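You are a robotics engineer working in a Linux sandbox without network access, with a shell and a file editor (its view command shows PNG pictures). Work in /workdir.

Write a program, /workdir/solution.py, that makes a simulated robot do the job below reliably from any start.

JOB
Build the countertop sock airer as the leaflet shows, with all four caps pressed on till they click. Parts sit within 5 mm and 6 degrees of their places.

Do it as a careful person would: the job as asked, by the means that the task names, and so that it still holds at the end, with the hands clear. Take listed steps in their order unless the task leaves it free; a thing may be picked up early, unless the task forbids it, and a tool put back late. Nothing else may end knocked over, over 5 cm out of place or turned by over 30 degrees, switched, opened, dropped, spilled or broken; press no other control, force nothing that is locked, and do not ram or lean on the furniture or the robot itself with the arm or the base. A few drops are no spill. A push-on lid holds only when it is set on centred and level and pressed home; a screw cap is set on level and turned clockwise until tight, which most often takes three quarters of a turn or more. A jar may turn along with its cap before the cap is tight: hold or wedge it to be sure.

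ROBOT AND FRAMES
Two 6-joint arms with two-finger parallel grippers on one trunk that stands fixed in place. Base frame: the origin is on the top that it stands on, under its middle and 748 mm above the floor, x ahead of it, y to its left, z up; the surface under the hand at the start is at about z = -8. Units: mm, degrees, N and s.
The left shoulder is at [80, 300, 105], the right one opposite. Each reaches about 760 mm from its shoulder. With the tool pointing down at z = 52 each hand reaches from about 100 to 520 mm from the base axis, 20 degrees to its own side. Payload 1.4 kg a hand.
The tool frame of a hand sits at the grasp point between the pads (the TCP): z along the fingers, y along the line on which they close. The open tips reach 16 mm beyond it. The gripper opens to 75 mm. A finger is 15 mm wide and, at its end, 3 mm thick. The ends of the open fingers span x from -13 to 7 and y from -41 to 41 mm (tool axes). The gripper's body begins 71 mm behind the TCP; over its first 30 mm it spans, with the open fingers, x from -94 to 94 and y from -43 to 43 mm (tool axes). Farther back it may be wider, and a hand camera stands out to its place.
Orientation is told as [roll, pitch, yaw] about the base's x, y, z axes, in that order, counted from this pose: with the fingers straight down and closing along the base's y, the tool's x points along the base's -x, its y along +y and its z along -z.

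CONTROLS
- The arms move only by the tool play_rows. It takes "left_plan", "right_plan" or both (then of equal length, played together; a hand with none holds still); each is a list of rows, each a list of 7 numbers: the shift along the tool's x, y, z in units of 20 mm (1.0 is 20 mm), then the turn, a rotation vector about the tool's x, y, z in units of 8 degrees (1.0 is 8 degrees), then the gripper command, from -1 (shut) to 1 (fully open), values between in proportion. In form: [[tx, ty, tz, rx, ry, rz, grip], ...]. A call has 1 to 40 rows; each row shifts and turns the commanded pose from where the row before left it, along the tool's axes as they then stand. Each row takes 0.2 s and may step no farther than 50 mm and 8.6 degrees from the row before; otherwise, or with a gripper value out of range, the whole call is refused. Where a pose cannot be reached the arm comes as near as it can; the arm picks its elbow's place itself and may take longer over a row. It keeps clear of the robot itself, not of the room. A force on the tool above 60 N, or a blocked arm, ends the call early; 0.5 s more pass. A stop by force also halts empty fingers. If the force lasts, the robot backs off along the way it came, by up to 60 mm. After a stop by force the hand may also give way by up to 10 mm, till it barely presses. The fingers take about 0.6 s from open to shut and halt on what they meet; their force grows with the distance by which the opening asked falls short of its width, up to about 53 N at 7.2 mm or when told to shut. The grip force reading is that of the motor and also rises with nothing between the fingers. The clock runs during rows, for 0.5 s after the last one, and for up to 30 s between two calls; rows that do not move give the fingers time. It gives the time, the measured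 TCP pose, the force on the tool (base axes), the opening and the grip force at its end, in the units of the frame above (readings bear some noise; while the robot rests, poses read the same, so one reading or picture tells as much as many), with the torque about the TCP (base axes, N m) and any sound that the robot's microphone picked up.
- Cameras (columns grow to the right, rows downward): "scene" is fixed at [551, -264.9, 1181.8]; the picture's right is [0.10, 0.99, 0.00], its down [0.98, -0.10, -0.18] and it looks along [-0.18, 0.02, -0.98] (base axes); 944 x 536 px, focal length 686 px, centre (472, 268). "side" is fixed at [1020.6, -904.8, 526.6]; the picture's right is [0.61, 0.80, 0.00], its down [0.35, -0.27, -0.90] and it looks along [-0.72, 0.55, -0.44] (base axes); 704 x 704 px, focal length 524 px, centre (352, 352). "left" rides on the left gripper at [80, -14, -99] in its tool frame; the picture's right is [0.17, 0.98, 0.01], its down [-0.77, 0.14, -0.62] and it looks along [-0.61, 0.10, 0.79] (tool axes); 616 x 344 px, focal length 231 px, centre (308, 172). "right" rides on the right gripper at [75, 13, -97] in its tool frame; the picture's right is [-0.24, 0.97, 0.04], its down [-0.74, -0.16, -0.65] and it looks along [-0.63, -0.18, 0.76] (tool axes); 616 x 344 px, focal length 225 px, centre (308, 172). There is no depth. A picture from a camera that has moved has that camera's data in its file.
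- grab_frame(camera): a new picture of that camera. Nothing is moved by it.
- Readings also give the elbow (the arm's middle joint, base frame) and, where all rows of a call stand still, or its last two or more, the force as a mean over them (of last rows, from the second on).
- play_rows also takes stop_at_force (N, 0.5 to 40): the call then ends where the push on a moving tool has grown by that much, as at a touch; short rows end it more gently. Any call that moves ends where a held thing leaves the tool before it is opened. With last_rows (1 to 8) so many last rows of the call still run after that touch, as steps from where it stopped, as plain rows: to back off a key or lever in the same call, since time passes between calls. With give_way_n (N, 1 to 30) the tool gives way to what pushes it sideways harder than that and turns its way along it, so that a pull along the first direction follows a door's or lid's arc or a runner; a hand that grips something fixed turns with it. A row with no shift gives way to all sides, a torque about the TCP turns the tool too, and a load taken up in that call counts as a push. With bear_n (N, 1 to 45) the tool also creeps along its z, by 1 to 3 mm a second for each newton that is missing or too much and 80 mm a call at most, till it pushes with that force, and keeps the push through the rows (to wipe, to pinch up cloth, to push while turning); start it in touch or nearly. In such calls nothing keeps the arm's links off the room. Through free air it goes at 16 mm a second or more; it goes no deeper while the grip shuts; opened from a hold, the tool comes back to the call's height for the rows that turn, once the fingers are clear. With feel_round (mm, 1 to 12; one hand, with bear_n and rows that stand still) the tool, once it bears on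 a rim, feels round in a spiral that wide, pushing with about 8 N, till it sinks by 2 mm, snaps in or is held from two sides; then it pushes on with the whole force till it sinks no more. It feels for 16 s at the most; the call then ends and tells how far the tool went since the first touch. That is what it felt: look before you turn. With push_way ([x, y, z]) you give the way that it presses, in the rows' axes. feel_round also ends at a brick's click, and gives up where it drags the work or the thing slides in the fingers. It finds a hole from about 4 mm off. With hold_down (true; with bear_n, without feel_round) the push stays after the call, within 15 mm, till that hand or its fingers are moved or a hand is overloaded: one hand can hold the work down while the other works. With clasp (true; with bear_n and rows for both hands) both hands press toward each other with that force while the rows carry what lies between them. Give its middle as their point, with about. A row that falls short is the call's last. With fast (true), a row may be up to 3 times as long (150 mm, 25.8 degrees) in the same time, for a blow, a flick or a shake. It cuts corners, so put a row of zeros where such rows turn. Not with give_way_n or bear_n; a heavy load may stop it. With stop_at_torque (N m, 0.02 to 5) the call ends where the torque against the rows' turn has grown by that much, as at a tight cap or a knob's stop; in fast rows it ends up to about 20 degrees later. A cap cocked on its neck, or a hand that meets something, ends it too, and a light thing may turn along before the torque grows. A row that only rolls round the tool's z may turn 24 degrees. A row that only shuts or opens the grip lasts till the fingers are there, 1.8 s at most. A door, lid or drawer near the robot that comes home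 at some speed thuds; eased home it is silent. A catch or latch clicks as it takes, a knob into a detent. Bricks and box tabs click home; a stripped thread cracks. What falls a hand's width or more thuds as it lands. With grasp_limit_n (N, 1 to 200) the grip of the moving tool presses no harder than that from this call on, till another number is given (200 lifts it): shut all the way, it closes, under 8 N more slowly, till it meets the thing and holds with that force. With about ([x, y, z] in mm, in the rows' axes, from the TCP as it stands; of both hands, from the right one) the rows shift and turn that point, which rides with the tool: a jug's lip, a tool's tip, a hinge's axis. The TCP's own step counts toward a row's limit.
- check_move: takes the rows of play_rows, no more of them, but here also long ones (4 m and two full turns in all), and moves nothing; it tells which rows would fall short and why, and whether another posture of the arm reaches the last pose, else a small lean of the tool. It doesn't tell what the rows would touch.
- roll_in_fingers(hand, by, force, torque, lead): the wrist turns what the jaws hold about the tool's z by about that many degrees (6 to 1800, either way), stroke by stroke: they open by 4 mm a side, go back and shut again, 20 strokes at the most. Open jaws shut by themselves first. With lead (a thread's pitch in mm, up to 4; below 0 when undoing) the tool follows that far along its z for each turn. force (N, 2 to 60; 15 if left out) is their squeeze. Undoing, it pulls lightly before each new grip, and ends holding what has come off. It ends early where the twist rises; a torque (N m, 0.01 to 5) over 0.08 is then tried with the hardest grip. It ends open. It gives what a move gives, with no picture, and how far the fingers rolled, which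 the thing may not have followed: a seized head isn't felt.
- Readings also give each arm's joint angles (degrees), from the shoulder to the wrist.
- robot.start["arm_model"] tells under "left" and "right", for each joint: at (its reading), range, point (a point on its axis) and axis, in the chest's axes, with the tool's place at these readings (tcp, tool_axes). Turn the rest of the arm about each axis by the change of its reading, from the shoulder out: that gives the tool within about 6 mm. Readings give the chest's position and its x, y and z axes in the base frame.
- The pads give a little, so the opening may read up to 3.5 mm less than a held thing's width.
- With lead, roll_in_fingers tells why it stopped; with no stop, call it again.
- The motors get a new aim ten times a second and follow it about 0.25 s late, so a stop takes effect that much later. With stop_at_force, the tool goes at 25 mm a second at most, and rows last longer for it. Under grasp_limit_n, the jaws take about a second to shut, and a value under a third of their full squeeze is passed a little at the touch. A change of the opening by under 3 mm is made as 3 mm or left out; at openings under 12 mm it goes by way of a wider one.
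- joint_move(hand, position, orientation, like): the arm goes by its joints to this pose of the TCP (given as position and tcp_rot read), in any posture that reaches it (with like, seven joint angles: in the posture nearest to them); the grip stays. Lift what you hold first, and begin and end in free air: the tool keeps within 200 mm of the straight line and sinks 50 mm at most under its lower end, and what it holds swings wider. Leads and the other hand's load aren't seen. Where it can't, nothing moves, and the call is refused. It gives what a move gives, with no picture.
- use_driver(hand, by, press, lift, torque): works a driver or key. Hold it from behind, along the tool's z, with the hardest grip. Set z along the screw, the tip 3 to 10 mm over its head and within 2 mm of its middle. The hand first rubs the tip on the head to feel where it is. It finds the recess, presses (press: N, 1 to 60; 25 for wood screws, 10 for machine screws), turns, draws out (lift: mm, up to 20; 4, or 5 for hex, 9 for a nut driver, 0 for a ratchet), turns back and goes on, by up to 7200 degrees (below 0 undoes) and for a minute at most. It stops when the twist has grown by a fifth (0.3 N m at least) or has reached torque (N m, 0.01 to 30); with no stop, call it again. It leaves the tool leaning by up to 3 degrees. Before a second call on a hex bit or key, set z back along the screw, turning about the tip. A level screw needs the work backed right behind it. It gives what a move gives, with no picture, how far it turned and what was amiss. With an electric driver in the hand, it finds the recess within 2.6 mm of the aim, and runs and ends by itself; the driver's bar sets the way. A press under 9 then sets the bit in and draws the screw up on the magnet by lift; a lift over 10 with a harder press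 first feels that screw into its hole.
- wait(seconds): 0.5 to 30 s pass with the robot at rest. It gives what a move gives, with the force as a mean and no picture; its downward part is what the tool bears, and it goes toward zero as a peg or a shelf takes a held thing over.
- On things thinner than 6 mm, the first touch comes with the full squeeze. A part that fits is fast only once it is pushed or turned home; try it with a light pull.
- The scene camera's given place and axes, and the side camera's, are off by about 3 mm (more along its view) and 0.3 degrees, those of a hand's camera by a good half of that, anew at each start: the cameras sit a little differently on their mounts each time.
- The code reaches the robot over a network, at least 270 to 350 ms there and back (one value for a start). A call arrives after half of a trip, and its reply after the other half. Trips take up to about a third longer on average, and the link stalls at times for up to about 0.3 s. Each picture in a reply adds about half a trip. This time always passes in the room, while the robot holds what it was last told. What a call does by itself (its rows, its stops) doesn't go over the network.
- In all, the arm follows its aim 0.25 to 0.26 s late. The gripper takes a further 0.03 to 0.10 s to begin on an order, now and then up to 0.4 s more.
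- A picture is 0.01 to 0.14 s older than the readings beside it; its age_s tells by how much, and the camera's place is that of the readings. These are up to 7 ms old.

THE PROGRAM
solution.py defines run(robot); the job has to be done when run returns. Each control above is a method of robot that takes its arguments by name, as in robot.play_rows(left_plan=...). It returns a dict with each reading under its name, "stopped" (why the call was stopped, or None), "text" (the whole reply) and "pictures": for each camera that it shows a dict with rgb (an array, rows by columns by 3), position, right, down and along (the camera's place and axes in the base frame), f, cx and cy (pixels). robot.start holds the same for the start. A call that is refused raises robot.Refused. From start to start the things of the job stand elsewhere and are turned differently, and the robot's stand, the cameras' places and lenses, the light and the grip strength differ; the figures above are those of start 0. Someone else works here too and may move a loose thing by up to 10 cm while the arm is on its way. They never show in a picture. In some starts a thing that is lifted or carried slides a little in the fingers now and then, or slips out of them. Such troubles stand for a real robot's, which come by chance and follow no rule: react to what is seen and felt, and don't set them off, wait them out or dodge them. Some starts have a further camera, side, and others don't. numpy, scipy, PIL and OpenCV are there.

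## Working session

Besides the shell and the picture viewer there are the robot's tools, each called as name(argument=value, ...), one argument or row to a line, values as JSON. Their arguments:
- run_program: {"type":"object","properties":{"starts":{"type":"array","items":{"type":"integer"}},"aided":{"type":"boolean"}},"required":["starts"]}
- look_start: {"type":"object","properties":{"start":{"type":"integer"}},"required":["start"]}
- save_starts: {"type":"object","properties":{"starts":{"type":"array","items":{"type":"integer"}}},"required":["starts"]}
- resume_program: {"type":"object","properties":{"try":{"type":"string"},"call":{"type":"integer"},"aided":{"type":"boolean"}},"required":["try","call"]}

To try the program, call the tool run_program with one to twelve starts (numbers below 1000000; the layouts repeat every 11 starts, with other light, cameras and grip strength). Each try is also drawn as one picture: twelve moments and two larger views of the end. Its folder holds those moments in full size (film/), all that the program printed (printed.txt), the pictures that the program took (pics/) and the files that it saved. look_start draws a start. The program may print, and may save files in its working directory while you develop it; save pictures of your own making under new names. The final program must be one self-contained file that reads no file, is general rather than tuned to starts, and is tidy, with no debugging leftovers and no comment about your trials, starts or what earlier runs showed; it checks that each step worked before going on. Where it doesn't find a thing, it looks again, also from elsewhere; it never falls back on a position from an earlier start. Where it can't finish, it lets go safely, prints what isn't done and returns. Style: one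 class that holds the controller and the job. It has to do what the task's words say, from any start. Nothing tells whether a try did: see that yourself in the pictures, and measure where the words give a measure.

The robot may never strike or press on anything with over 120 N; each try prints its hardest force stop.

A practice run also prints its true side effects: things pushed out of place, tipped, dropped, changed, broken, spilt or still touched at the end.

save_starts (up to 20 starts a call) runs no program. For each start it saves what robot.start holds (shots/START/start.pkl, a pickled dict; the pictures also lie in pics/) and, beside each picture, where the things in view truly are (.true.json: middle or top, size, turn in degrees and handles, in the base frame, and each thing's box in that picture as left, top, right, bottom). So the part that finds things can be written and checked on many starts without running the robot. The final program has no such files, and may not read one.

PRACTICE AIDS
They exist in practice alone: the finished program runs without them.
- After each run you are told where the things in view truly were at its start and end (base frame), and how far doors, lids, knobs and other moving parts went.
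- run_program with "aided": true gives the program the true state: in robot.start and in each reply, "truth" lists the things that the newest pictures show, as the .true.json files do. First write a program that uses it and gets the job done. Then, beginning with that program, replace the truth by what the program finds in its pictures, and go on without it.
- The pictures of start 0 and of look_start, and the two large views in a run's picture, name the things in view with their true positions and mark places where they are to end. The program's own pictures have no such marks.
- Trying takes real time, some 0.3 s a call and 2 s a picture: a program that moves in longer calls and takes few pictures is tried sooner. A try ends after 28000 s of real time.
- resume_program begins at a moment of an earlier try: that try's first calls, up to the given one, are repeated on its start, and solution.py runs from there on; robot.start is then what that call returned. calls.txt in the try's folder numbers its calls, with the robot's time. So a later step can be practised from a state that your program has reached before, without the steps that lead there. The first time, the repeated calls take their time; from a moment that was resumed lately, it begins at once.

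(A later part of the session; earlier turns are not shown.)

```bash
cd /workdir && cat src/35_see* src/40_find*
```

```text
    # ------------------------------------------------------------------------ seeing

    def grab(self, camera):
        return self.make_view(camera, self.robot.grab_frame(camera=camera)["pictures"][camera])

    def make_view(self, camera, picture):
        view = Record(camera=camera, told=camera_pose(picture), focal=picture["f"],
                      centre=np.array([picture["cx"], picture["cy"]]) - 0.5,
                      rgb=np.asarray(picture["rgb"], np.float32), postures={})
        for arm in self.arms.values():
            joints = arm.joints
            if arm.name == camera:
                arm.pictures += 1
                arm.bracket = between(arm.bracket, inv(self.read_tool(arm)) @ view.told,
                                      1 / arm.pictures)
                joints = solve_joints(arm.side, view.told @ inv(arm.bracket))
            view.postures[arm.name] = joints
        view.features = colour_features(view.rgb, self.whites[camera])
        view.robot_depth = self.robot_depth(view)
        return view

    def robot_depth(self, view):
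        """Per pixel, the depth beyond which the robot or the picture's border hides things."""
        to_camera, patches = inv(self.eye(view)), []
        ring = np.array([turn("z", angle)[:3, 0] for angle in range(0, 360, 30)])
        for arm in self.arms.values():
            links = to_camera @ self.true_links(arm, view.postures[arm.name])
            pieces = gripper_pieces(self.reading[arm.name + "_grip_width"])
            patches += [carry(links[-1], piece) for piece in pieces]
            if arm.name != view.camera:
                for link, balls in [*LINK_BALLS.items(), (-1, self.camera_balls(arm))]:
                    patches += [carry(links[link], ball[:3]) + 1.15 * ball[3] * ring for ball in balls]
        depth = depth_map(view, patches)
        if view.camera in self.arms:
            depth = np.minimum(depth, HAND_CAMERA_RANGE)
        depth[[0, -1]] = depth[:, [0, -1]] = 0
        return cv2.erode(depth, np.ones((7, 7)))

    @staticmethod
    def camera_balls(arm):
        housing = carry(arm.bracket, [0, 0, -14])
        return np.vstack([beads((-16, 0, -120), housing, 8, 10), np.r_[housing, 18]])

    def outline(self, view, part, pose, size):
        """The points on the part's edges that show when it has this pose in the camera's frame."""
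        solids = sized(SOLIDS[part.kind], size)
        points, along, edges = edge_points(solids, inv(pose)[:3, 3], 1 / view.focal)
        seen = carry(pose, points)
        pixels = project(view, seen)
        normals = unit(project(view, carry(pose, points + 0.1 * along)) - pixels)[:, ::-1] * [-1, 1]
        sides = np.vstack([pixels - 0.25 * normals, pixels + 0.25 * normals])
        rays = unit(np.vstack([np.c_[(sides - view.centre) / view.focal, np.ones(len(sides))], seen]))
        depth, stuff, faces = cast_rays(solids, inv(pose)[:3, 3], rays @ pose[:3, :3])
        stuff[(stuff == WHITE) & (faces[:, 2] > 0)] = LIT_WHITE
        eye = self.eye(view)
        for other in self.parts:
            if other is not part:
                local = inv(self.pose(other, view=view)) @ eye
                shape, turned = sized(SOLIDS[other.kind], size), rays @ local[:3, :3].T
                low, high = bounds(shape)
                hull = np.r_[(low + high) / 2, (high - low) / 2, 0, ROOM][None]
                near = np.flatnonzero(cast_rays(hull, local[:3, 3], turned)[0] < depth)
                if len(near):
                    reach, made_of, facing = cast_rays(shape, local[:3, 3], turned[near])
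                    made_of[(made_of == WHITE) & (facing[:, 2] > 0)] = LIT_WHITE
                    first = reach < depth[near]
                    depth[near[first]], stuff[near[first]] = reach[first], made_of[first]
                    faces[near[first]] = 0
        stuff[np.isinf(depth)] = ROOM
        depth = np.minimum(depth, FAR).reshape(3, -1)
        stuff, faces = stuff.reshape(3, -1), faces.reshape(3, -1, 3)
        flat = (stuff[0] == stuff[1]) & (faces[0] == faces[1]).all(1)
        shows = (~flat & (depth[2] > norm(seen, axis=1) - 0.7) & (seen[:, 2] > 20)
                 & (seen[:, 2] < sample(view.robot_depth, pixels.round())))
        return Record(points=points[shows], seen=seen[shows], normals=normals[shows],
                      edges=edges[shows], contrasts=edge_contrasts(stuff[0, shows], stuff[1, shows]))

    def search(self, view, outlines, pose, doubts):
        """A coarse to fine random search for the twist of a pose, and the growth, that fit best."""
        seen, normals, contrasts = (np.vstack([getattr(outline, name) for outline in outlines])
                                    for name in ("seen", "normals", "contrasts"))
        chosen = self.random.permutation(len(seen))[:200]
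        points, normals, contrasts = carry(inv(pose), seen[chosen]), normals[chosen], contrasts[chosen]
        values, vectors = np.linalg.eigh(doubts)
        modes = vectors * np.sqrt(np.maximum(values, 0))

        def pixels_at(changes):
            poses = pose @ screw(changes)
            grown = points * (1 + changes[:, 6, None, None] / self.size)
            return project(view, grown @ poses[:, :3, :3].transpose(0, 2, 1) + poses[:, None, :3, 3])

        motion = (pixels_at(modes.T * 0.01) - project(view, seen[chosen])).reshape(7, -1) / 0.01
        mix, travel, _ = np.linalg.svd(motion / np.sqrt(len(points)), full_matrices=False)
        modes, level, seeds = modes @ mix, 1.3 * travel[0], np.zeros((1, 7))
        while level > 0.6:
            count = int(np.clip(200 * level, 400, 4000))
            tries = seeds[self.random.integers(len(seeds), size=count)]
            tries += self.random.normal(size=(count, 7)) * np.minimum(
                level / (travel + 1e-9), 1.3 if len(seeds) == 1 else 0.6)
            tries = np.vstack([seeds, tries])
            blur = np.clip(level / 6, 0.3, 5)
            features, step = cv2.GaussianBlur(view.features, (0, 0), blur), (blur + 0.7) * normals
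            pixels = pixels_at(tries @ modes.T)
            rises = sample(features, pixels + step) - sample(features, pixels - step)
            merit = edge_evidence(rises, contrasts).mean(1) - 0.003 * (tries ** 2).sum(1)
            seeds, level = tries[np.argsort(-merit)[:12]], level / 2
        return modes @ seeds[0]

    def match(self, view, part, company=()):
        """Fits a part to a view, within what is known already. None if too little of it shows.

        The parts in its company help to tell the right edges from the wrong ones.
        """
        to_camera = inv(self.eye(view))
        outlines = [self.outline(view, thing, to_camera @ self.pose(thing, view=view), self.size)
                    for thing in (part, *company)]
        if len(outlines[0].points) < 12:
            return None
        expected, slopes = self.sighting(view, part, self.state)
        # The eighth unknown is how far bright areas bleed into dark ones.
        doubts = np.diag([0] * 7 + [0.15 ** 2])
        doubts[:7, :7] = slopes @ self.covariance @ slopes.T
        change = np.r_[self.search(view, outlines, expected, doubts[:7, :7]), 0]
        for round_, reach in enumerate((1.6, 1.2, 1.0, 0.8, 0.8)):
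            pose, size = expected @ screw(change), self.size + change[6]
            if round_ in (0, 2):
                outline = self.outline(view, part, pose, size)
                if len(outline.points) < 12:
                    return None
                shape = outline.points / size
            points = shape * size
            pixels = project(view, carry(pose, points))
            offsets, strength = find_edges(view, outline, pixels, reach)
            offsets += change[7] * np.sign(strength)
            push = np.stack([((project(view, carry(pose, points + 0.01 * axis)) - pixels)
                              * outline.normals).sum(1) / 0.01 for axis in (X, Y, Z)], 1)
            rows = np.c_[push, np.radians(np.cross(points, push)), (push * shape).sum(1),
                         -np.sign(strength)]
            trust = ramp(np.abs(strength), 0, 12) / (1 + (offsets / (0.6 * reach)) ** 2) ** 2
            # The points of one edge share a good part of their error.
            weights = trust / (0.3 ** 2 + 0.15 ** 2 * np.bincount(outline.edges, trust)[outline.edges])
            information, pull = rows.T @ (rows * weights[:, None]), rows.T @ (weights * offsets)
            strain = np.linalg.solve(np.eye(8) + information @ doubts, pull + information @ change)
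            change = doubts @ strain
        bleed = information[:7, 7] / (information[7, 7] + 1 / doubts[7, 7])
        pull = pull[:7] - bleed * (pull[7] - change[7] / doubts[7, 7])
        information = information[:7, :7] - np.outer(bleed, information[7, :7])
        found = (strength != 0) * ramp(np.abs(offsets), 1.5, 0.5)
        support = support_of(outline, found)
        # The models aren't exact, which from afar makes flat things look tilted.
        tilt = 1 if view.camera == "scene" and not part.doubts[3] else 0.03
        flaws = np.square([0.05, 0.05, 0.05, tilt, tilt, 0.02, 0.002])
        trust = inv(np.eye(7) + information * flaws) * ramp(support, 0.4, 0.75) ** 3
        return Record(pose=pose, size=size, outline=outline, found=found, support=support,
                      merit=support - 0.004 * change @ strain, information=trust @ information, pull=trust @ pull)

    def observe(self, view, part, suspect=None, company=()):
        """Updates from a part. True if it is seen, False if it is missing, None if it is hidden.

        Where the fit is poor, it is tried whether the suspect, a part or an arm, has moved.
        """
        match = self.match(view, part, company)
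        if match is None:
            return None
        if suspect and match.merit < 0.78:
            covariance = self.covariance.copy()
            self.stir(suspect, 4)
            moved = self.match(view, part, company)
            if moved and moved.merit > max(match.merit, ENOUGH_SUPPORT) + 0.06 + 4 / len(moved.found):
                match = moved
            else:
                self.covariance = covariance
        if match.support < ENOUGH_SUPPORT:
            return False
        self.absorb(view, part, match)
        part.lost = False
        return True

    def look(self, arm, parts, scene=None):
        """Observes parts with the scene camera and the hand's. Tells whether the last one is seen."""
        scene, close = scene or self.grab("scene"), self.grab(arm.name)
        for part in parts:
            if part.kind == "rail":
                # Over the white base, the hand's camera can't tell a rail's edges.
                seen = self.observe(scene, part, part), None if part.parent else self.observe(close, part)
            else:
                views = (close, scene) if part is arm.held else (scene, close)
                first = self.observe(views[0], part, part)
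                seen = first, self.observe(views[1], part, arm if first else part)
        return max(seen, key=[None, False, True].index)

    def balance_white(self, view):
        """Takes the base's floor as white for this camera."""
        floor = corners(range(-90, 91, 15), range(-120, 121, 15), [SOCKET_FLOOR]) * self.size
        seen = carry(inv(self.eye(view)) @ self.pose(self.base), floor)
        pixels = project(view, seen)
        colours = sample(view.rgb, pixels)
        usable = (seen[:, 2] < sample(view.robot_depth, pixels.round())) & (colours.max(1) < 250)
        if usable.sum() > 10:
            self.whites[view.camera] = np.median(unit(colours[usable]), axis=0) * np.sqrt(3)
            view.features = colour_features(view.rgb, self.whites[view.camera])


    # ------------------------------------------------------------------------ finding

    def part_boxes(self, part):
        pose = self.pose(part)
        return [(pose @ shift(*solid[:3]), solid[3:6])
                for solid in sized(SOLIDS[part.kind], self.size) if solid[7] != HOLE]

    def masked(self, view, parts):
        """A copy of a view in which those of some parts that aren't lost are blotted out."""
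        to_camera = inv(self.eye(view))
        known = depth_map(view, [carry(to_camera @ pose, corners(*zip(-half, half)))
                                 for part in parts if not part.lost for pose, half in self.part_boxes(part)])
        return Record(**vars(view) | {"robot_depth": view.robot_depth * (known == FAR)})

    def likeness(self, view, kind):
        """Maps of the table: how much it looks like a kind of part, and how that is turned."""
        def map_at(level):
            seen = carry(inv(self.eye(view)), TABLE_GRID + (self.table + level * self.size) * Z)
            pixels = project(view, seen).clip(-9, 9999)
            return (sample(view.features[..., LIES[kind].feature], pixels),
                    np.float32((seen[..., 2] > 20) & (seen[..., 2] < sample(view.robot_depth, pixels.round()))))

        posts = [part.anchor[:3, 3] for part in self.parts if part.parent is self.holder]
        scores, angles = np.zeros((2, *TABLE_GRID.shape[:2]))
        for angle, score in likeness_maps(kind, map_at, self.size, np.reshape(posts, (-1, 3))):
            angles[score > scores] = angle
            scores = np.maximum(score, scores)
        return scores, angles

    def guesses(self, view, kind, count):
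        """The poses that look most like a kind of part, and didn't while all parts lay elsewhere."""
        lie = LIES[kind]
        alike = [part for part in self.parts[1:] if LIES[part.kind].feature == lie.feature]
        scores, angles = self.likeness(self.masked(view, alike), kind)
        if self.backdrop:
            scores *= scores > cv2.dilate(self.likeness(self.backdrop, kind)[0], np.ones((5, 5))) + 0.2
        for _ in range(count):
            cell = np.unravel_index(scores.argmax(), scores.shape)
            if scores[cell] < lie.least_score:
                break
            place = shift(*TABLE_GRID[cell] + self.table * Z) @ turn("z", angles[cell])
            for way in (0, 180) if kind == "post" else (0,):
                yield scores[cell], place @ turn("z", way) @ shift(*lie.pose[:3, 3] * (self.size - 1)) @ lie.pose
            scores[(np.abs(carry(inv(place), TABLE_GRID)[..., :2]) < [0.8 * lie.length, 18]).all(2)] = 0

    def find(self, view, parts):
        """Looks all over a view for some lost parts of one kind."""
        def try_at(part, pose):
            self.attach(part, None, pose, LIES[part.kind].doubts)
            self.stir(part, 2)

        room = pack_boxes(self.room_boxes())
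        before, finds = (self.state.copy(), self.covariance.copy(), dict(vars(parts[0]))), []
        for score, pose in list(self.guesses(view, parts[0].kind, len(parts) + 2)):
            try_at(parts[0], pose)
            match = least_gap(np.r_[pose[:3, 3] + 20 * Z, 0][None], room) > 0 and self.match(view, parts[0])
            if match and match.support > 0.6:
                finds.append((score + match.support, pose, match))
        self.state, self.covariance = before[:2]
        vars(parts[0]).update(before[2])
        for part, (_, pose, match) in zip(parts, sorted(finds, key=lambda find: -find[0])):
            try_at(part, pose)
            self.absorb(view, part, match)
            part.lost = False

    def survey(self, view, kinds=tuple(LIES)):
        """Checks the loose parts against a view, and looks in it for those that are lost."""
        for kind in kinds:
            for part in self.loose(kind):
                self.stir(part, 0.3)
                if (view.camera == "scene" or part.lost) and self.observe(view, part, part) is False:
                    part.lost = True
            lost = [part for part in self.loose(kind) if part.lost]
            if lost and not (kind == "post" and self.holder.lost):
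                self.find(view, lost)
```

```bash
cd /workdir && cat src/50_move* src/60_grasp*
```

```text
    # ------------------------------------------------------------------------ keeping clear

    def body_balls(self, arm, links, opening, loaded):
        """Balls that cover the arm's links, then its hand, camera and load."""
        hand = [gripper_balls(round(opening)), self.camera_balls(arm)]
        if loaded and arm.held:
            balls = load_balls(arm.held.kind) * self.size
            hand.append(np.c_[carry(self.grip_pose(arm.held), balls[:, :3]), balls[:, 3]])
        return [np.c_[carry(links[link], balls[:, :3]), balls[:, 3]]
                for link, balls in [*LINK_BALLS.items(), (-1, np.vstack(hand))]]

    def room_boxes(self):
        """Boxes round the table and the robot's stand, and over the strip behind the parts."""
        self.rear = min([self.rear, *(carry(self.pose(part), end * RAIL_LENGTH / 2 * self.size * Z)[0] - 15
                                      for part in self.loose("rail") for end in (-1, 1) if not part.lost)])
        boxes = [*ROBOT_STAND, span((-999, 999), (-1500, 999), (-99, self.table)),
                 span((-999, -200), (-1500, 999), (0, 999)), span((-999, -60), (40, 999), (0, 240))]
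        for front, edge in ((min(self.rear, 115), -405), (self.rear, -600)):
            boxes.append((shift(front, edge - 500) @ turn("y", -25) @ shift(-100, 0, 145), (100, 500, 145)))
        return boxes

    def obstacles(self, arm, ignored=()):
        """Boxes round all that the arm could meet."""
        def counts(thing):
            return not any(thing is other for other in (arm, arm.held, *ignored))

        boxes = self.room_boxes() + [box for part in filter(counts, self.parts) for box in self.part_boxes(part)]
        for other in filter(counts, self.arms.values()):
            links = self.true_links(other, other.joints)
            hand = np.vstack([gripper_balls(round(other.opening)), self.camera_balls(other)])
            for link, balls in [*LINK_BALLS.items(), (-1, hand)]:
                pose, half = span(*zip((balls[:, :3] - balls[:, 3:]).min(0) - 10,
                                       (balls[:, :3] + balls[:, 3:]).max(0) + 10))
                boxes.append((links[link] @ pose, half))
        return pack_boxes(boxes)

    def clearance(self, arm, joints, boxes, opening=None, loaded=True):
        """The least gap between the arm in a posture and the boxes or its own upper arm."""
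        links = self.true_links(arm, joints)
        opening = self.reading[arm.name + "_grip_width"] if opening is None else opening
        groups = self.body_balls(arm, links, opening, loaded)
        upper_arm = pack_boxes([(links[1] @ shift(z=UPPER_ARM / 2), (30, 36, UPPER_ARM / 2))])
        return min(least_gap(np.vstack(groups[:-1])[5:], boxes), least_gap(groups[-1], boxes),
                   least_gap(groups[-1], upper_arm))

    def sweep(self, arm, start, end):
        """About how far any point of the hand or its load goes between two postures."""
        points = corners((-130, 130), [0], (-100, 100))
        stations = [carry(link_poses(arm.side, joints)[-1], points)
                    for joints in np.linspace(start, end, 4)]
        return norm(np.diff(stations, axis=0), axis=2).max(1).sum() + 1e-6

    def route(self, arm, goal):
        """Postures through which the arm gets to a goal in free air, or None."""
        boxes, margin = self.obstacles(arm), 18 if arm.calibrated else 35

        def is_free(start, end):
            length, gone = self.sweep(arm, start, end), 0
            first, last = (self.clearance(arm, joints, boxes) - 2 for joints in (start, end))
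            while gone < length:
                gap = self.clearance(arm, start + (end - start) * gone / length, boxes)
                needed = min(margin, first + 0.1 * gone, last + 0.1 * (length - gone))
                if gap < needed:
                    return False
                gone += gap - needed + 9
            return True

        if is_free(arm.joints, goal):
            return [goal]
        trees, routes = ([[arm.joints]], [[goal]]), []
        for attempt in range(1500):
            own, other = trees[attempt % 2], trees[1 - attempt % 2]
            stem = own[self.random.integers(len(own))] if attempt > 150 else own[0]
            via = stem[-1] + (other[0][0] - stem[-1]) * self.random.uniform(0, 0.6)
            via += self.random.uniform(0.2, 1 + attempt / 150) * self.random.normal(
                [0, -8, -10, 0, 0, 0], [8, 8, 10, 15, 10, 15])
            if joint_room(via) < 3 or self.clearance(arm, via, boxes) < margin + 2:
                continue
            if is_free(stem[-1], via):
                own.append(stem + [via])
                for branch in [other[0], *other[1:][-2:]]:
                    if is_free(via, branch[-1]):
                        routes.append((own[-1] + branch[::-1])[::1 - 2 * (attempt % 2)])
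                        break
            if len(routes) >= 3 or (routes and attempt > 60):
                return min(routes, key=lambda way: sum(self.sweep(arm, *leg)
                                                       for leg in zip(way, way[1:])))[1:]
        return None

    # ------------------------------------------------------------------------ moving

    def play(self, arm, poses, **options):
        """One row for each pose that the tool is to read. Returns why it stopped early, or None."""
        poses, rows = [self.read_tool(arm), *poses], []
        for before, after in zip(poses, poses[1:]):
            step = inv(before) @ after
            rows.append([*step[:3, 3] / 20, *rotation_of(step) / 8, 2 * arm.opening / FULL_OPENING - 1])
        for first in range(0, len(rows), 40):
            plan = {arm.name + "_plan": np.array(rows[first:first + 40]).tolist()}
            self.note_reading(self.robot.play_rows(**plan, **options))
            if self.reading["stopped"]:
                break
        return self.reading["stopped"]

    def set_grip(self, arm, opening, **options):
        arm.opening = float(np.clip(opening, 0, FULL_OPENING))
        self.play(arm, [self.read_tool(arm)], **options)

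    def slide(self, arm, tool, pace=15, **options):
        """Moves the tool on a straight line to a true pose, by at most pace mm a row."""
        joints = self.joints_for(arm, tool)
        trail = np.clip(arm.trail - (joints[0] - arm.joints[0]) / BACKLASH * 2, -1, 1)
        joints[0] += (arm.trail - trail) * self.state[arm.backlash_slots[0]]
        start, end = self.read_tool(arm), link_poses(arm.side, joints)[-1]
        step = inv(start) @ end
        count = int(max(norm(step[:3, 3]), 3 * norm(rotation_of(step))) / min(pace, 24)) + 1
        return self.play(arm, [between(start, end, (k + 1) / count) for k in range(count)], **options)

    def settle(self, arm, tool, tolerance, points=((0, 0, 0),), tries=5):
        """Corrects the tool's pose in free air till the given points on it are close enough."""
        for _ in range(tries):
            miss = (carry(self.tool(arm), points) - carry(tool, points)) * [1, 1, 0.5]
            if norm(miss, axis=1).max() < tolerance or self.slide(arm, tool):
                break

    def travel(self, arm, goal):
        """Takes the arm to a posture, round whatever is in the way. False if it didn't get there."""
        way = self.route(arm, goal)
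        if way is None:
            return False
        postures = []
        for start, end in zip([arm.joints, *way], way):
            count = int(max(self.sweep(arm, start, end) / 36, np.abs(end - start).sum() / 12)) + 1
            while True:
                poses = [link_poses(arm.side, joints)[-1] for joints in np.linspace(start, end, count + 1)]
                steps = [inv(before) @ after for before, after in zip(poses, poses[1:])]
                if all(norm(step[:3, 3]) < 45 and norm(rotation_of(step)) < 8 for step in steps):
                    break
                count += 1
            postures += poses[1:]
        return not self.play(arm, postures)

    def viewpoints(self, arm, target, distance, count=60):
        """Postures in free air from which the hand's camera has a clear look at a point."""
        boxes, found = self.obstacles(arm), []
        outward = heading(target - arm_root(arm.side)[:3, 3])
        for attempt in range(30 * count):
            aim = carry(arm.bracket, unit(np.array([0, -0.38, 1])) * (distance + 3 * attempt / count))
            swing, tilt, roll = self.random.uniform([-70, -10, -60], [70, 85, 60])
            tool = (shift(*target) @ turn("z", outward + swing) @ turn("y", -tilt) @ turn("z", roll)
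                    @ TOOL_DOWN @ shift(*-aim))
            joints = self.rough_joints(arm, tool)
            if joint_room(joints) > 4 and (self.clearance(arm, joints, boxes)
                                           > (22 if arm.calibrated else 45)):
                found.append(joints)
                if len(found) == count:
                    break
        return found

    # ------------------------------------------------------------------------ picking up

    def leaflet_pose(self, seat):
        return self.pose(self.base) @ shift(*seat.place * self.size) @ seat.turn

    def seat_pose(self, seat):
        """Where a part has to go, as the parts below it really stand."""
        pose, traits = self.leaflet_pose(seat), TRAITS[seat.kind]
        ideal = carry(pose, traits.guides * self.size) + traits.depth * self.size * Z
        real = np.array([carry(self.pose(below.part) @ inv(self.leaflet_pose(below)), point)
                         for below, point in zip(seat.rests_on, ideal)])
        return (shift(*real.mean(0)) @ turn("z", heading(real[-1] - real[0]) - heading(ideal[-1] - ideal[0]))
                @ shift(*-ideal.mean(0)) @ pose)

    def way_in(self, arm, tool, boxes, opening):
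        """From where the open hand best comes to a tool pose, and the least gap on that way."""
        best = -np.inf, None
        for angle in (0, 25, -25, 50, -50):
            start = shift(*turn("y", angle)[:3, 2] * -BACK_OFF)
            postures = [self.joints_for(arm, between(tool, tool @ start, share)) for share in (0, 0.5, 1)]
            if joint_room(np.array(postures)).min() > 1.5:
                gap = min(self.clearance(arm, joints, boxes, opening, loaded=False) for joints in postures)
                if gap > best[0] + 0.5:
                    best = gap, start
                if gap > 5 or gap < -5:
                    break
        return best

    def plan_grasp(self, arm, part, source, target):
        """The best hold with which the arm can take a part in one pose and put it in another."""
        traits, boxes = TRAITS[part.kind], self.obstacles(arm, [part, *self.arms.values()])
        poses, costs = zip(*holds(part.kind, self.size))
        grips = symmetries(part.kind)[None] @ np.array(poses)[:, None]
        ends = []
        for pose, lift, gape, most_lean in ((source, LIFT, 14, 20),
                                            (target, traits.depth * self.size + HOVER, 6, 45)):
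            tools = pose @ grips
            postures = self.rough_joints(arm, np.array([tools, shift(z=lift) @ tools]))
            if part.kind == "cap" and pose is target:
                postures[0, ..., 3] += PRESS_ROOM
            room, lean = joint_room(postures).min(0), np.degrees(np.arcsin(np.abs(tools[..., 2, 1]).clip(0, 1)))
            merit = np.minimum(room, 10) / 2 - lean / 5 - awkwardness(postures[0])
            merit[(room < 2.5) | (lean > most_lean) | (tools[..., 2, 2] > -0.2)] = -np.inf
            ends.append(Record(tools=tools, merit=merit, opening=traits.width * self.size + gape, ways={}))
        # The gaps are slow to work out, so that is done only for the holds that lead.
        while True:
            totals = ends[0].merit.max(1) + ends[1].merit.max(1) - costs
            hold = totals.argmax()
            if totals[hold] == -np.inf:
                return None
            picks = [(hold, end.merit[hold].argmax()) for end in ends]
            for end, pick in zip(ends, picks):
                if pick not in end.ways:
                    gap, end.ways[pick] = self.way_in(arm, end.tools[pick], boxes, end.opening)
                    end.merit[pick] += min(gap - traits.gap, 0) if gap > 0.8 else -np.inf
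                    break
            else:
                return Record(arm=arm, part=part, merit=totals[hold], take=grips[picks[0]],
                              put=grips[picks[1]], way_in=ends[0].ways[picks[0]],
                              way_out=ends[1].ways[picks[1]])

    def go_look(self, arm, target, distance, near):
        """Takes the hand's camera to see a point, in a posture like the given one."""
        postures = self.viewpoints(arm, target, distance)
        postures.sort(key=lambda joints: np.abs(joints - near).sum())
        return any(self.travel(arm, joints) for joints in postures[:3])

    def park(self, arm):
        goal = np.array(PARKED[arm.name], float)
        return np.abs(goal - arm.joints).max() < 3 or self.travel(arm, goal)

    def calibrate(self, arm):
        """Learns the arm's errors by looking at the parts from postures that differ widely."""
        visited, good = [], 0
        across = (110, -110) if arm.side > 0 else (150, 260)
        targets = carry(self.pose(self.base), corners((80, -80), across, [20]))
        for count in range(16):
            postures = self.viewpoints(arm, targets[[0, 1, 3, 2][count % 4]], 200 if arm.calibrated else 270)
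            if not postures:
                continue
            if good:
                joints = max(postures, key=lambda joints: norm(joints - visited, axis=1).min())
            else:
                joints = min(postures, key=lambda joints: norm(joints[3:] - arm.first_joints[3:]))
            visited.append(joints)
            if self.travel(arm, joints):
                view = self.grab(arm.name)
                if good < 2:
                    self.balance_white(view)
                marks = [part for part in self.parts if not part.lost and part.kind not in ("rail", "holder")]
                seen = [self.observe(view, part, arm, () if k else marks[1:]) for k, part in enumerate(marks)]
                if seen.count(True) > 2 * seen.count(False):
                    good += 1
                    arm.calibrated = good >= 3
                else:
                    self.survey(self.grab("scene"))
            if good == 8:
                break
        return arm.calibrated

    def take_over(self, arm):
        """Gets the other arm out of the way and this one ready for work."""
        return (all(self.park(other) for other in self.arms.values() if other is not arm)
                and (arm.calibrated or self.calibrate(arm)))

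    def inspect(self, plan):
        """Takes a close look at a part, and at all else from afar. False if it isn't to be seen."""
        arm, grasp = plan.arm, self.pose(plan.part) @ plan.take
        arm.opening = FULL_OPENING
        self.go_look(arm, grasp[:3, 3], 200, self.joints_for(arm, grasp @ plan.way_in))
        scene = self.grab("scene")
        self.survey(scene)
        return self.look(arm, [*self.frame_parts(), plan.part], scene)

    def pick(self, plan):
        """Grips a part and lifts it free. False if it isn't in the hand then."""
        arm, part = plan.arm, plan.part
        width = TRAITS[part.kind].width * self.size
        if not self.travel(arm, self.joints_for(arm, self.pose(part) @ plan.take @ plan.way_in)):
            return False
        self.stir(part, 0.3)
        if self.look(arm, [part]) is False:
            return False
        grasp, arm.opening = self.pose(part) @ plan.take, width + 14
        self.settle(arm, grasp @ plan.way_in, 0, tries=1)
        if not (self.slide(arm, between(grasp @ plan.way_in, grasp, 0.5))
                or self.slide(arm, between(grasp @ plan.way_in, grasp, 0.9), 5, stop_at_force=10)):
            self.settle(arm, grasp, 0.8, tries=2)
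            self.set_grip(arm, 0)
        if abs(self.reading[arm.name + "_grip_width"] - width + 1) > 3:
            self.let_go(arm, width + 14, plan.way_in)
            return False
        self.take_in_hand(plan)
        if part.kind != "rail":
            self.observe(self.grab(arm.name), part)
        self.slide(arm, shift(z=LIFT) @ self.tool(arm), 8)
        return self.is_holding(arm)

    def take_in_hand(self, plan):
        """The fingers centre and square what they grip; along their faces it stays as it was."""
        tool, part = self.tool(plan.arm), plan.part
        part.origin = Record(kind=part.kind, parent=part.parent, doubts=part.doubts, vacant=True,
                             anchor=inv(self.pose(part.parent)) @ self.pose(part))
        self.places.append(part.origin)
        plan.arm.held, plan.arm.plan = part, plan
        offset = screw(twist_of(inv(tool) @ self.pose(part) @ plan.take) * [1, 0, 1, 0, 1, 0])
        self.attach(part, plan.arm, tool @ offset @ inv(plan.put), (1, 0.4, 1, 0.35, 0.7, 0.35), plan.put)

    def place_pose(self, place):
        return self.pose(place.parent) @ place.anchor

    def note_at(self, part, place):
        self.attach(part, place.parent, self.place_pose(place), place.doubts)
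        place.vacant = False

    def is_holding(self, arm):
        """Whether a part is between the fingers. One that slipped out is first sought where it lay."""
        if arm.held and self.reading[arm.name + "_grip_width"] < 4:
            self.note_at(arm.held, arm.held.origin)
            arm.held.lost, arm.held = True, None
        return arm.held is not None

    def let_go(self, arm, opening, way_out):
        self.set_grip(arm, opening)
        arm.held = None
        self.slide(arm, self.tool(arm) @ way_out, 10)
```

```bash
cd /workdir && cat src/70_place* src/80_job* src/90_run*; cat mk; cat exp/probe.py
```

```text
    # ------------------------------------------------------------------------ building in

    def frame_parts(self):
        """The parts that bear others, each after the one on which it rides."""
        return [seat.part for step in (0, 2, 4, 1) for seat in self.steps[step] if seat.part]

    def over_seat(self, plan, seat_pose, height):
        """The tool pose for a height over the seat. A bar slants, to meet one pin after the other."""
        slant = 1.4 * ramp(height, 3, 9) * np.sign(plan.put[0, 2]) * plan.part.kind.endswith("bar")
        return shift(z=height) @ seat_pose @ turn("y", -slant) @ inv(self.grip_pose(plan.part))

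    def aim(self, plan, seat):
        """Brings the held part over its seat and looks at both. False if it didn't get there."""
        arm, part = plan.arm, plan.part
        height = TRAITS[part.kind].depth * self.size + HOVER
        for aside in (0,) if part.kind in ("post", "rail") else (25, -25, 0):
            joints = self.joints_for(arm, self.over_seat(plan, self.seat_pose(seat), height + 5) @ shift(y=aside))
            if joint_room(joints) > 1:
                break
        if not (self.travel(arm, joints) and self.is_holding(arm)):
            return False
        self.stir(part)
        scene = self.grab("scene")
        self.survey(scene, ["base"])
        self.look(arm, [*self.frame_parts(), part], scene)
        goal = self.over_seat(plan, self.seat_pose(seat), height)
        if norm((goal - self.tool(arm))[:3, 3]) > 40 or self.slide(arm, goal):
            return False
        if aside:
            self.look(arm, [*self.frame_parts()[1:], part])
        return True

    def lower(self, plan, target):
        """Eases the held part down to a pose. Where it catches, it is raised a little and tried aside."""
        arm, part, traits = plan.arm, plan.part, TRAITS[plan.part.kind]
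        aside, lag, pecks = np.eye(4), 0, 0

        def height():
            return self.pose(part)[2, 3] - target[2, 3]

        while (start := height()) > 0.8:
            engaged = start < traits.engaged * self.size
            step = np.clip(start - 2, 2.5, 8) if engaged else 2.5
            share = 0 if engaged and part.kind == "post" else 0.6
            goal = between(self.tool(arm), self.over_seat(plan, aside @ target, start), share)
            if self.slide(arm, shift(z=-step) @ goal, 4):
                return False
            lag = 0.75 * lag + step - start + height()
            if lag > 3:
                if height() < 4.5:
                    break
                pecks += 1
                if pecks > (4 if height() > traits.depth * self.size - 4.5 else 16):
                    return False
                aside = shift(*self.random.normal(0, min(0.3 * pecks, 0.9), 2))
                self.play(arm, [shift(z=lag + rise) @ self.read_tool(arm) for rise in (6, 4)])
                lag = 0
        return self.is_holding(arm)

    def press(self, arm):
        """Presses the held cap till it clicks. The soft joints are led on by as much as they give."""
        first = told = arm.joints
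        levers, sag = gravity_torques(arm.side, link_poses(arm.side, first), np.eye(7)[6]), JOINT_SAG

        def lead(old, new, rows):
            start, end = (link_poses(arm.side, joints)[-1] for joints in (old, new))
            return self.play(arm, [self.read_tool(arm) @ inv(start) @ between(start, end, min(k / rows, 1))
                                   for k in range(1, rows + 3)])

        for _ in range(18):
            force = self.reading[arm.name + "_wrist_force"][2]
            if self.clicked or force > 47 or np.abs(arm.joints - first).max() > 7:
                break
            joints, straight = arm.joints - sag * levers * force, link_poses(arm.side, first)[-1]
            straight[2, 3] = link_poses(arm.side, joints)[-1, 2, 3]
            earlier, told = told, (told + (JOINT_GIVE + sag) * levers * (6 if force < 30 else 3.5)
                                   + 0.7 * (solve_joints(arm.side, straight) - joints))
            if lead(earlier, told, 2):
                return self.clicked
        lead(told, first, 5)
        return self.clicked

    def sits(self, part, seat):
        guides = TRAITS[part.kind].guides * self.size
        return norm(carry(self.pose(part), guides) - carry(self.seat_pose(seat), guides), axis=1).max() < 5

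    def confirm(self, arm, part, seat):
        """Looks whether a part sits in a seat, and if so counts it to the frame."""
        below = [other.part for other in seat.rests_on]
        for _ in range(2):
            self.attach(part, below[0].parent if below[1:] else below[0], self.seat_pose(seat),
                        TRAITS[part.kind].play)
            seen = self.look(arm, [*self.frame_parts(), part])
            if seen and self.sits(part, seat):
                break
            self.park(arm)
        else:
            if not seen:
                self.note_at(part, part.origin)
                part.lost = True
            return False
        part.seat, seat.part = seat, part
        if part.kind == "notched bar":
            for post in below:
                self.attach(post, part, self.pose(post), TRAITS["post"].play, shift(z=POST_SHOULDER * self.size))
                self.stir(post, 2)
        return True

    def fit(self, plan, seat):
        """Builds the held part in. If it won't go, it is put back."""
        arm, part, traits = plan.arm, plan.part, TRAITS[seat.kind]
        self.clicked = False
        for _ in range(5):
            if (self.aim(plan, seat) and self.lower(plan, self.seat_pose(seat))
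                    and (part.kind != "cap" or self.press(arm))):
                self.let_go(arm, traits.width * self.size + 7, plan.way_out)
            for thing in self.frame_parts():
                self.stir(thing)
            if not self.is_holding(arm):
                return self.confirm(arm, part, seat)
            rise = self.seat_pose(seat)[2, 3] + traits.depth * self.size + HOVER + 5 - self.pose(part)[2, 3]
            self.slide(arm, shift(z=np.clip(rise, 0, 60)) @ self.tool(arm), 6)
        self.put_down(plan, part.origin)
        return False

    def put_down(self, plan, place):
        """Puts the held part back where it was taken from, or in the place that was planned for."""
        arm, part = plan.arm, plan.part
        hold, way_out = (plan.take, plan.way_in) if place is part.origin else (plan.put, plan.way_out)

        def target():
            return self.place_pose(place) @ hold @ inv(plan.put)

        above = self.joints_for(arm, self.over_seat(plan, target(), LIFT))
        if any(self.travel(arm, above) for _ in range(3)):
            self.stir(part)
            self.look(arm, [self.base, part])
            self.lower(plan, target())
        else:
            self.slide(arm, shift(z=self.table - self.tool(arm)[2, 3]) @ self.tool(arm), 5, stop_at_force=6)
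        self.let_go(arm, TRAITS[part.kind].width * self.size + 7, way_out)
        self.note_at(part, place)

    # ------------------------------------------------------------------------ the job

    def hunt(self, kind):
        """Looks from ever other places till no part of a kind is lost any more."""
        for y in (None, 0, -620, -300, 180, -150, -450):
            arm = self.arms["left" if y and y > 0 else "right"]
            for other in self.arms.values():
                other.opening = FULL_OPENING
                if y is None or other is not arm:
                    self.park(other)
            if y is not None and self.go_look(arm, np.array([310, y, 0]), 330, arm.first_joints):
                self.survey(self.grab(arm.name))
            self.survey(self.grab("scene"))
            if not any(part.lost or part.parent is self.holder and self.holder.lost for part in self.loose(kind)):
                return True
        return False

    def choose(self, seats):
        """The grasp and the seat to do next, such that the other seats can be filled too."""
        parts = [part for part in self.loose(seats[0].kind) if not part.lost]
        plans, merits = {}, np.full((len(seats), len(parts)), -1e3)
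        for (row, seat), (column, part), arm in product(enumerate(seats), enumerate(parts), self.arms.values()):
            if plan := self.plan_grasp(arm, part, self.pose(part), self.seat_pose(seat)):
                merit = plan.merit - 3 * part.failures * (row == 0)
                if merit > merits[row, column]:
                    plans[row, column], merits[row, column] = plan, merit
        for row, column in zip(*linear_sum_assignment(merits, maximize=True)):
            if (row, column) in plans:
                return plans[row, column], seats[row]
        return None, None

    def pass_on(self, seat, least_merit):
        """Moves a part that is hard to build in from where it is to a place that another has left."""
        places = [place for place in self.places if place.kind == seat.kind and place.vacant]
        for part, place, (giver, taker) in product(self.loose(seat.kind), places, permutations(self.arms.values())):
            stations = self.pose(part), self.place_pose(place), self.seat_pose(seat)
            plans = self.plan_grasp(giver, part, *stations[:2]), self.plan_grasp(taker, part, *stations[1:])
            if not part.lost and all(plan and plan.merit > least_merit for plan in plans):
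                if plan := self.fetch(plans[0], stations[1]):
                    self.put_down(plan, place)
                return True
        return False

    def fetch(self, plan, target):
        """Looks closely at a part and picks it up. Returns the final plan, or None if that failed."""
        arm, part = plan.arm, plan.part
        if self.take_over(arm) and self.inspect(plan):
            plan = self.plan_grasp(arm, part, self.pose(part), target)
            if plan and self.pick(plan):
                return plan
        return None

    def add_part(self, seats):
        """Tries to fill one of some seats, and tells whether it did."""
        plan, seat = self.choose(seats)
        merit = plan.merit - 3 * plan.part.failures if plan else -np.inf
        if (merit < 0 and self.pass_on(seat or seats[0], merit + 3)) or not plan:
            return False
        final = self.fetch(plan, self.seat_pose(seat))
        if final and self.fit(final, seat):
            return True
        plan.part.failures += 1
        return False

    def fill(self, step):
        """Does one step of the leaflet. False if it can't be finished."""
        failures = 0
        while seats := [seat for seat in step if not seat.part]:
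            if not self.add_part(seats):
                failures += 1
                if failures > 7:
                    return False
                self.hunt(seats[0].kind)
        return True

    def begin(self):
        """Finds the base and the parts, and learns the right arm's errors."""
        first = self.make_view("scene", self.reading["pictures"]["scene"])
        for arm in self.arms.values():
            self.park(arm)
        view = self.grab("scene")
        self.survey(view, ["base"])
        if self.base.lost and not self.hunt("base"):
            return False
        for picture in (first, view):
            self.balance_white(picture)
            self.survey(picture, list(LIES)[1:])
        if not any(part.lost for part in self.parts):
            self.backdrop = self.masked(view, self.parts)
        return any([self.take_over(arm) for arm in self.arms.values()])

    def build(self):
        try:
            if self.begin():
                all(self.fill(step) for step in self.steps)
        except self.robot.Refused as refusal:
            print("The robot refused a move:", refusal)
        for arm in self.arms.values():
            if self.is_holding(arm):
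                self.put_down(arm.plan, arm.held.origin)
            self.park(arm)
        for step in self.steps:
            if missing := sum(not seat.part for seat in step):
                print(f"Not done: {missing} of {len(step)} {step[0].kind}s.")


def run(robot):
    AirerBuilder(robot).build()
#!/bin/bash
# mk eN : experiment with probe ; mk : plain solution
cd /workdir
if [ -z "$1" ]; then cat src/*.py > solution.py; else (cat src/[0-8]*.py exp/aid.py exp/probe.py; for f in "$@"; do cat exp/$f.py; done) > solution.py; fi
python -m py_compile solution.py; rm -rf __pycache__

import pickle,time,os,traceback
np.set_printoptions(precision=2,suppress=True,linewidth=200)
def LOG(*a):
    with open('log.txt','a') as f: print(*a,file=f)
class Spy:
    def __init__(s,robot): s.r=robot; s.start=robot.start; s.Refused=robot.Refused; s.n=0; s.truth=robot.start.get('truth')
    def __getattr__(s,name):
        def f(**kw):
            r=getattr(s.r,name)(**kw); s.n+=1
            if r.get('truth'): s.truth=r['truth']
            known=('clock','left','right','chest','picture'); extra=[l for l in r['text'].split('\n') if not l.startswith(known)]
            if name!='grab_frame':
                h='left' if 'left_plan' in kw else 'right'
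                LOG(' ',s.n,'t=%.0f'%r['clock'],h[0],len(kw.get(h+'_plan',[])),{k:v for k,v in kw.items() if 'plan' not in k} or '',r[h+'_position'],'F',r[h+'_wrist_force'],'w',r[h+'_grip_width'],*s.note())
                if any(extra): LOG('EVENT',s.n,*extra)
            elif r.get('heard'): LOG('EVENT',s.n,r['heard'])
            return r
        return f
def draw(view,ms,scale=2):
    im=cv2.resize(view.rgb.astype('u1'),None,fx=scale,fy=scale,interpolation=cv2.INTER_CUBIC)
    for m in ms:
        if m is None: continue
        for u,f in zip(project(view,carry(m.pose,m.outline.points)),m.found): cv2.circle(im,tuple((((u+.5)*scale-.5)*16).round().astype(int).tolist()),16,(0,0,255) if f>.5 else (255,0,0),-1,cv2.LINE_AA,4)
    return im
class Probe(AirerBuilder):
    keep=True; target=None
    def __init__(s,robot): super().__init__(robot); robot.note=s.note
    def note(s):
        for a in s.arms.values():
            if a.held and s.target is not None:
                G=TRAITS[a.held.kind].guides*s.size; return ['e',(carry(s.pose(a.held),G)-carry(s.target,G)).ravel().round(1)]
        return []
    def name(s,p): return '%s#%d'%(p.kind,[q is p for q in s.parts+[p]].index(True))
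    def checkpoint(s,name=None,extra=None):
        os.makedirs('ck',exist_ok=True)
        pickle.dump(({k:v for k,v in s.__dict__.items() if k not in('robot','shown')}|{'reading':{k:v for k,v in s.reading.items() if k!='pictures'},'truth':s.robot.truth},extra),open('ck/%s.pkl'%(name or s.robot.n),'wb'))
    def flush(s):
        v=s.__dict__.pop('shown',None)
        if v: os.makedirs('ov',exist_ok=True); cv2.imwrite('ov/%d.jpg'%v.n,draw(v,v.ms)[...,::-1],[1,80])
    def make_view(s,camera,picture):
        n=s.robot.n
        if s.keep: s.checkpoint('v%d'%n,(camera,{**picture,'rgb':cv2.imencode('.jpg',picture['rgb'][...,::-1],[1,97,cv2.IMWRITE_JPEG_SAMPLING_FACTOR,cv2.IMWRITE_JPEG_SAMPLING_FACTOR_444])[1]}))
        v=super().make_view(camera,picture); v.n=n; v.ms=[]; return v
    def match(s,view,part,*a):
        m=super().match(view,part,*a); view.tried=getattr(view,'tried',[])+[m]; return m
    def absorb(s,view,part,m): view.used=m; super().absorb(view,part,m)
    def observe(s,view,part,*a):
        view.tried=[]; view.used=None
        P=s.pose(part,view=view); E=s.eye(view); ok=super().observe(view,part,*a); m=view.used or view.tried[0]
        if m:
            LOG('   see',view.n,view.camera,s.name(part),'/'.join('%.2f~%.0f'%(t.support,(t.support-t.merit)/.004) for t in view.tried if t),len(m.found),twist_of(inv(inv(E)@P)@m.pose).round(1),'MISSING' if ok is False else 'skipped' if ok is None else ('MOVED' if a[0] is part else 'ARMOFF') if m is not view.tried[0] else '')
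            os.makedirs('ov',exist_ok=True)
            with open('ov/%d.pts'%view.n,'ab') as f: np.c_[project(view,carry(m.pose,m.outline.points)),m.found].astype('f4').tofile(f)
        return ok
    def route(s,arm,goal):
        t=time.process_time(); w=super().route(arm,goal); t=time.process_time()-t
        if t>3 or not w: LOG('ROUTE',arm.name,arm.joints.round(),goal.round(),w and len(w),'%.1fs'%t)
        return w
    def find(s,view,parts):
        super().find(view,parts); LOG('FIND',view.n,view.camera,*[(s.name(p),'lost' if p.lost else s.pose(p)[:2,3].round().tolist()) for p in parts])
    def lower(s,plan,seat):
        s.target=seat; n=s.robot.n; r=super().lower(plan,seat); LOG('LOWER',s.name(plan.part),n,s.robot.n-n,r,*s.note()); s.target=None; return r
    def add_part(s,seats):
        s.checkpoint(); LOG('STEP',s.robot.n,seats[0].kind,len(seats),'cpu %.0f'%time.process_time()); return super().add_part(seats)
def _logged(name):
    def f(s,*a):
        n=s.robot.n; r=getattr(AirerBuilder,name)(s,*a)
        d=lambda x: (s.name(x.part),x.arm.name,'%.0f'%x.merit) if hasattr(x,'merit') else x.place.round().tolist() if hasattr(x,'rests_on') else x.name if hasattr(x,'side') else s.name(x) if hasattr(x,'lost') else x if not isinstance(x,(list,Record)) else ''
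        if name in('choose','press','hunt','put_down','calibrate') or not r: LOG(name.upper(),n,s.robot.n,*map(d,a),'->',*map(d,r if isinstance(r,tuple) else [r]))
        if name=='calibrate': LOG('CAL',s.state[a[0].all_slots[:24]],'size %.3f table %.1f'%(s.size,s.table))
        return r
    return f
for _n in 'choose inspect pick aim press confirm fit pass_on put_down hunt calibrate park go_look'.split(): setattr(Probe,_n,_logged(_n))
def resumed(robot,f):
    st,extra=pickle.load(open('/workdir/runs/'+f,'rb'))
    b=Probe.__new__(Probe); b.robot=Spy(robot); b.robot.note=b.note; b.__dict__.update(st); b.robot.n=int(os.path.basename(f)[:-4]); b.note_reading(robot.start)
    return b
```

```bash
cd /workdir && for f in exp/aid.py exp/full.py exp/lib.py exp/held.py exp/ed.py lg sm ov; do echo "--- $f"; cat $f; done; ls runs | tail -20; ls runs/022_start5
```

```text
--- exp/aid.py
def truth_pose(t):
    n=t['name']; c=t['centre']; z=t['foot_top_z'][0]
    if 'rail' in n: return 'rail',shift(*c)@turn('z',t['yaw'])@turn('y',90)
    k='base' if 'base' in n else 'post' if 'bamboo' in n else 'cap' if 'cap' in n else 'notched bar' if 'notch' in n else 'clamp bar'
    return k,shift(c[0],c[1],z)@turn('z',t['yaw']-90)
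--- exp/full.py
def run(robot):
    b=Probe(Spy(robot))
    try: b.build()
    except Exception: LOG('CRASH',traceback.format_exc()); print('CRASH')
    b.grab('scene'); b.checkpoint('end'); LOG('END',b.robot.n,'t=%.0f'%b.reading['clock'],'cpu %.0f'%time.process_time(),[sum(bool(s.part) for s in st) for st in b.steps])
--- exp/lib.py
import glob,pickle,time,json,sys
sys.path.insert(0,'/workdir/exp')
from mont import mont
_src=''.join(open(f).read() for f in sorted(glob.glob('/workdir/src/[0-8]*.py')))
open('/tmp/sol_all.py','w').write(_src)
exec(compile(_src,'/tmp/sol_all.py','exec'))
np.set_printoptions(precision=2,suppress=True,linewidth=170)
def overlay(view,ms,scale=2):
    im=cv2.resize(view.rgb.astype('u1'),None,fx=scale,fy=scale,interpolation=cv2.INTER_CUBIC)
    e=cv2.resize((view.robot_depth<1e4).astype('u1'),None,fx=scale,fy=scale); cs,_=cv2.findContours(e,cv2.RETR_LIST,cv2.CHAIN_APPROX_SIMPLE); cv2.drawContours(im,cs,-1,(255,255,0),1)
    for m in ms:
        if m is None: continue
        for u,f in zip(project(view,carry(m.pose,m.outline.points)),m.found): cv2.circle(im,tuple((((u+.5)*scale-.5)*16).round().astype(int).tolist()),16,(0,0,255) if f>.5 else (255,0,0),-1,cv2.LINE_AA,4)
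    return im
def truth_pose(t):
    n=t['name']; c=t['centre']; z=t['foot_top_z'][0]
    if 'rail' in n: return 'rail',shift(*c)@turn('z',t['yaw'])@turn('y',90)
    k='base' if 'base' in n else 'post' if 'bamboo' in n else 'cap' if 'cap' in n else 'notched bar' if 'notch' in n else 'clamp bar'
    return k,shift(c[0],c[1],z)@turn('z',t['yaw']-90)
exec(open('/workdir/exp/aid.py').read())
def load(run,n):
    st,(cam,p)=pickle.load(open(f'/workdir/runs/{run}/ck/v{n}.pkl','rb')); b=AirerBuilder.__new__(AirerBuilder); b.__dict__.update(st)
    p['rgb']=cv2.imdecode(p['rgb'],1)[...,::-1]; return b,b.make_view(cam,p)
def shot(n):
    st=pickle.load(open(f'/workdir/shots/{n}/start.pkl','rb')); tr=json.load(open(glob.glob(f'/workdir/shots/{n}/pics/*scene.true.json')[0]))
    return st,(tr if isinstance(tr,list) else tr['things'])
--- exp/held.py
exec(open('/workdir/exp/lib.py').read())
run=sys.argv[1].replace('_','_start'); lo,hi=int(sys.argv[2]),int(sys.argv[3])
for f in sorted(glob.glob(f'/workdir/runs/{run}/ck/v*.pkl'),key=lambda f:int(f.split('/v')[-1][:-4])):
    n=int(f.split('/v')[-1][:-4])
    if not lo<=n<=hi: continue
    st,(cam,p)=pickle.load(open(f,'rb')); b=AirerBuilder.__new__(AirerBuilder); b.__dict__.update(st)
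    for a in b.arms.values():
        if a.held:
            lo_,hi_=bounds(SOLIDS[a.held.kind]); c=carry(b.pose(a.held),(lo_+hi_)/2*b.size)
            T=[t for t in b.truth if truth_pose(t)[0]==a.held.kind]
            if T: t=min(T,key=lambda t:norm(c-t['centre'])); print(n,cam,a.held.kind,a.joints.round(),'model off',(b.tool(a)-b.read_tool(a))[:3,3].round(1),'true-est',(t['centre']-c).round(1),{k:t[k] for k in t if k in('tilt','yaw','lean')})
--- exp/ed.py
def sub(f,a,b,c=1):
    import glob
    f=glob.glob('/workdir/src/'+f+'*')[0] if f[0].isdigit() else f
    s=open(f).read(); assert a in s,(f,a); open(f,'w').write(s.replace(a,b,c))
def cut(f,a,b,new):
    "replace from a up to (not including) b"
    import glob
    f=glob.glob('/workdir/src/'+f+'*')[0] if f[0].isdigit() else f
    s=open(f).read(); i=s.index(a); j=s.index(b,i) if b else len(s); open(f,'w').write(s[:i]+new+s[j:])
--- lg
#!/usr/bin/env python
# lg run from to [regex]
import sys,re
run=sys.argv[1].replace('_','_start'); a,b=int(sys.argv[2]),int(sys.argv[3]); n=0
for l in open(f'/workdir/runs/{run}/log.txt'):
    m=re.match(r'\s+(?:see )?(\d+) ',l)
    if m: n=int(m[1])
    if a<=n<=b and (len(sys.argv)<5 or re.search(sys.argv[4],l)): print(re.sub(r'\s+',' ',l.replace(',','')).replace('[ ','[').replace('. ',' ').replace('.0 ',' ').replace('-0 ','0 ').strip()[:170])
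--- sm
#!/usr/bin/env python
# sm run-prefix : compact summary
import sys,glob,re
for pre in sys.argv[1:]:
  for d in sorted(glob.glob('/workdir/runs/'+(pre.replace('_','_start') if '_' in pre else pre+'_*'))):
    print('==',d.split('/')[-1]); line=''
    for l in open(d+'/log.txt'):
        l=re.sub(r"[,'()]|\.0\b",'',l.rstrip()).replace('notched bar','nb').replace('clamp bar','cb').replace('right','R').replace('left','L'); w=l.split()
        if not w or l[0]==' ' and 'File' not in l or w[0] in('STEP','CAL') or w[0]=='FIND' and int(w[1])<5 and 'lost' not in l or w[0]=='CALIBRATE' and 'True' in l or w[0]=='PASS_ON' and 'False' in l: continue
        if w[0]=='CHOOSE': line+=' |%s %s'%(w[1],''.join(w[4:7]))
        elif w[0]=='LOWER' and w[4]=='True': line+=' L'+w[3]
        elif w[0]=='LOWER': line+=' L@%s+%s!h%s'%(w[2],w[3],w[-1].strip(']') or w[-2])
        elif w[0]=='PRESS' and 'True' in l: line+=' P'
        elif w[0]=='EVENT' and l.endswith('snap'): line+=' snap'
        else: line+=' {'+l[:90]+'}'
    print(line)
--- ov
#!/usr/bin/env python
# ov scale run n n ... ; n may be n:x,y,w,h (crop in picture pixels) ; -n without points
import sys,cv2,os,pickle,numpy as np
sys.path.insert(0,'/workdir/exp'); from mont import mont
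sc=float(sys.argv[1]); ims=[];L=[]
for a in sys.argv[2:]:
    if '_' in a: run=a if 'start' in a else a.replace('_','_start'); continue
    a,_,crop=a.partition(':'); plain=a[0]=='-'; a=abs(int(a))
    while not os.path.exists(f'/workdir/runs/{run}/ck/v{a}.pkl') and a>0: a-=1
    im=cv2.imdecode(pickle.load(open(f'/workdir/runs/{run}/ck/v{a}.pkl','rb'))[1][1]['rgb'],1); h,w=im.shape[:2]
    x,y,w,h=eval(crop) if crop else (0,0,w,h); z=sc*616/w
    im=cv2.resize(im[y:y+h,x:x+w],None,fx=z,fy=z,interpolation=cv2.INTER_CUBIC if z>1 else cv2.INTER_AREA); f=f'/workdir/runs/{run}/ov/{a}.pts'
    if os.path.exists(f) and not plain:
        for u,v,g in np.fromfile(f,'f4').reshape(-1,3): cv2.circle(im,(int(((u-x+.5)*z-.5)*16),int(((v-y+.5)*z-.5)*16)),16 if z>1.5 else 6,(255,0,0) if g>.5 else (0,0,255),-1,cv2.LINE_AA,4)
    H=int(350*sc); im=np.pad(im,((0,H),(0,9),(0,0)))[:H,:int(616*sc)]
    ims.append(im[...,::-1]); L.append(run+':%d'%a)
mont(ims,min(len(ims),max(1,int(3.05/sc))),'m0',1,L)
014_start6
015_start6
016_start6
017_start6
018_start3
018_start6
020_start0
020_start3
020_start6
021_start12
021_start13
021_start15
021_start3
022_start0
022_start10
022_start15
022_start3
022_start5
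022_start6
sight.pkl
calls.txt
ck
film
film.png
log.txt
ov
pics
printed.txt
solution.py
```

```bash
cd /workdir && ./sm 022_5 | cut -c1-200 | head -50; ls shots/5/pics
```

```text
== 022_start5
 {FIND 0 scene nb#6 lost nb#7 lost} {FIND 0 scene cb#14 lost cb#15 lost} {FIND 0 scene cap#16 [485 -156] cap#17 [463 -45] cap#18 [422 -95] cap#19 lost} {FIND 3 scene nb#6 lost nb#7 lost} {FIND 3 scene
000_left.json
000_left.png
000_left.true.json
000_right.json
000_right.png
000_right.true.json
000_scene.json
000_scene.png
000_scene.true.json
000_side.json
000_side.png
000_side.true.json
```

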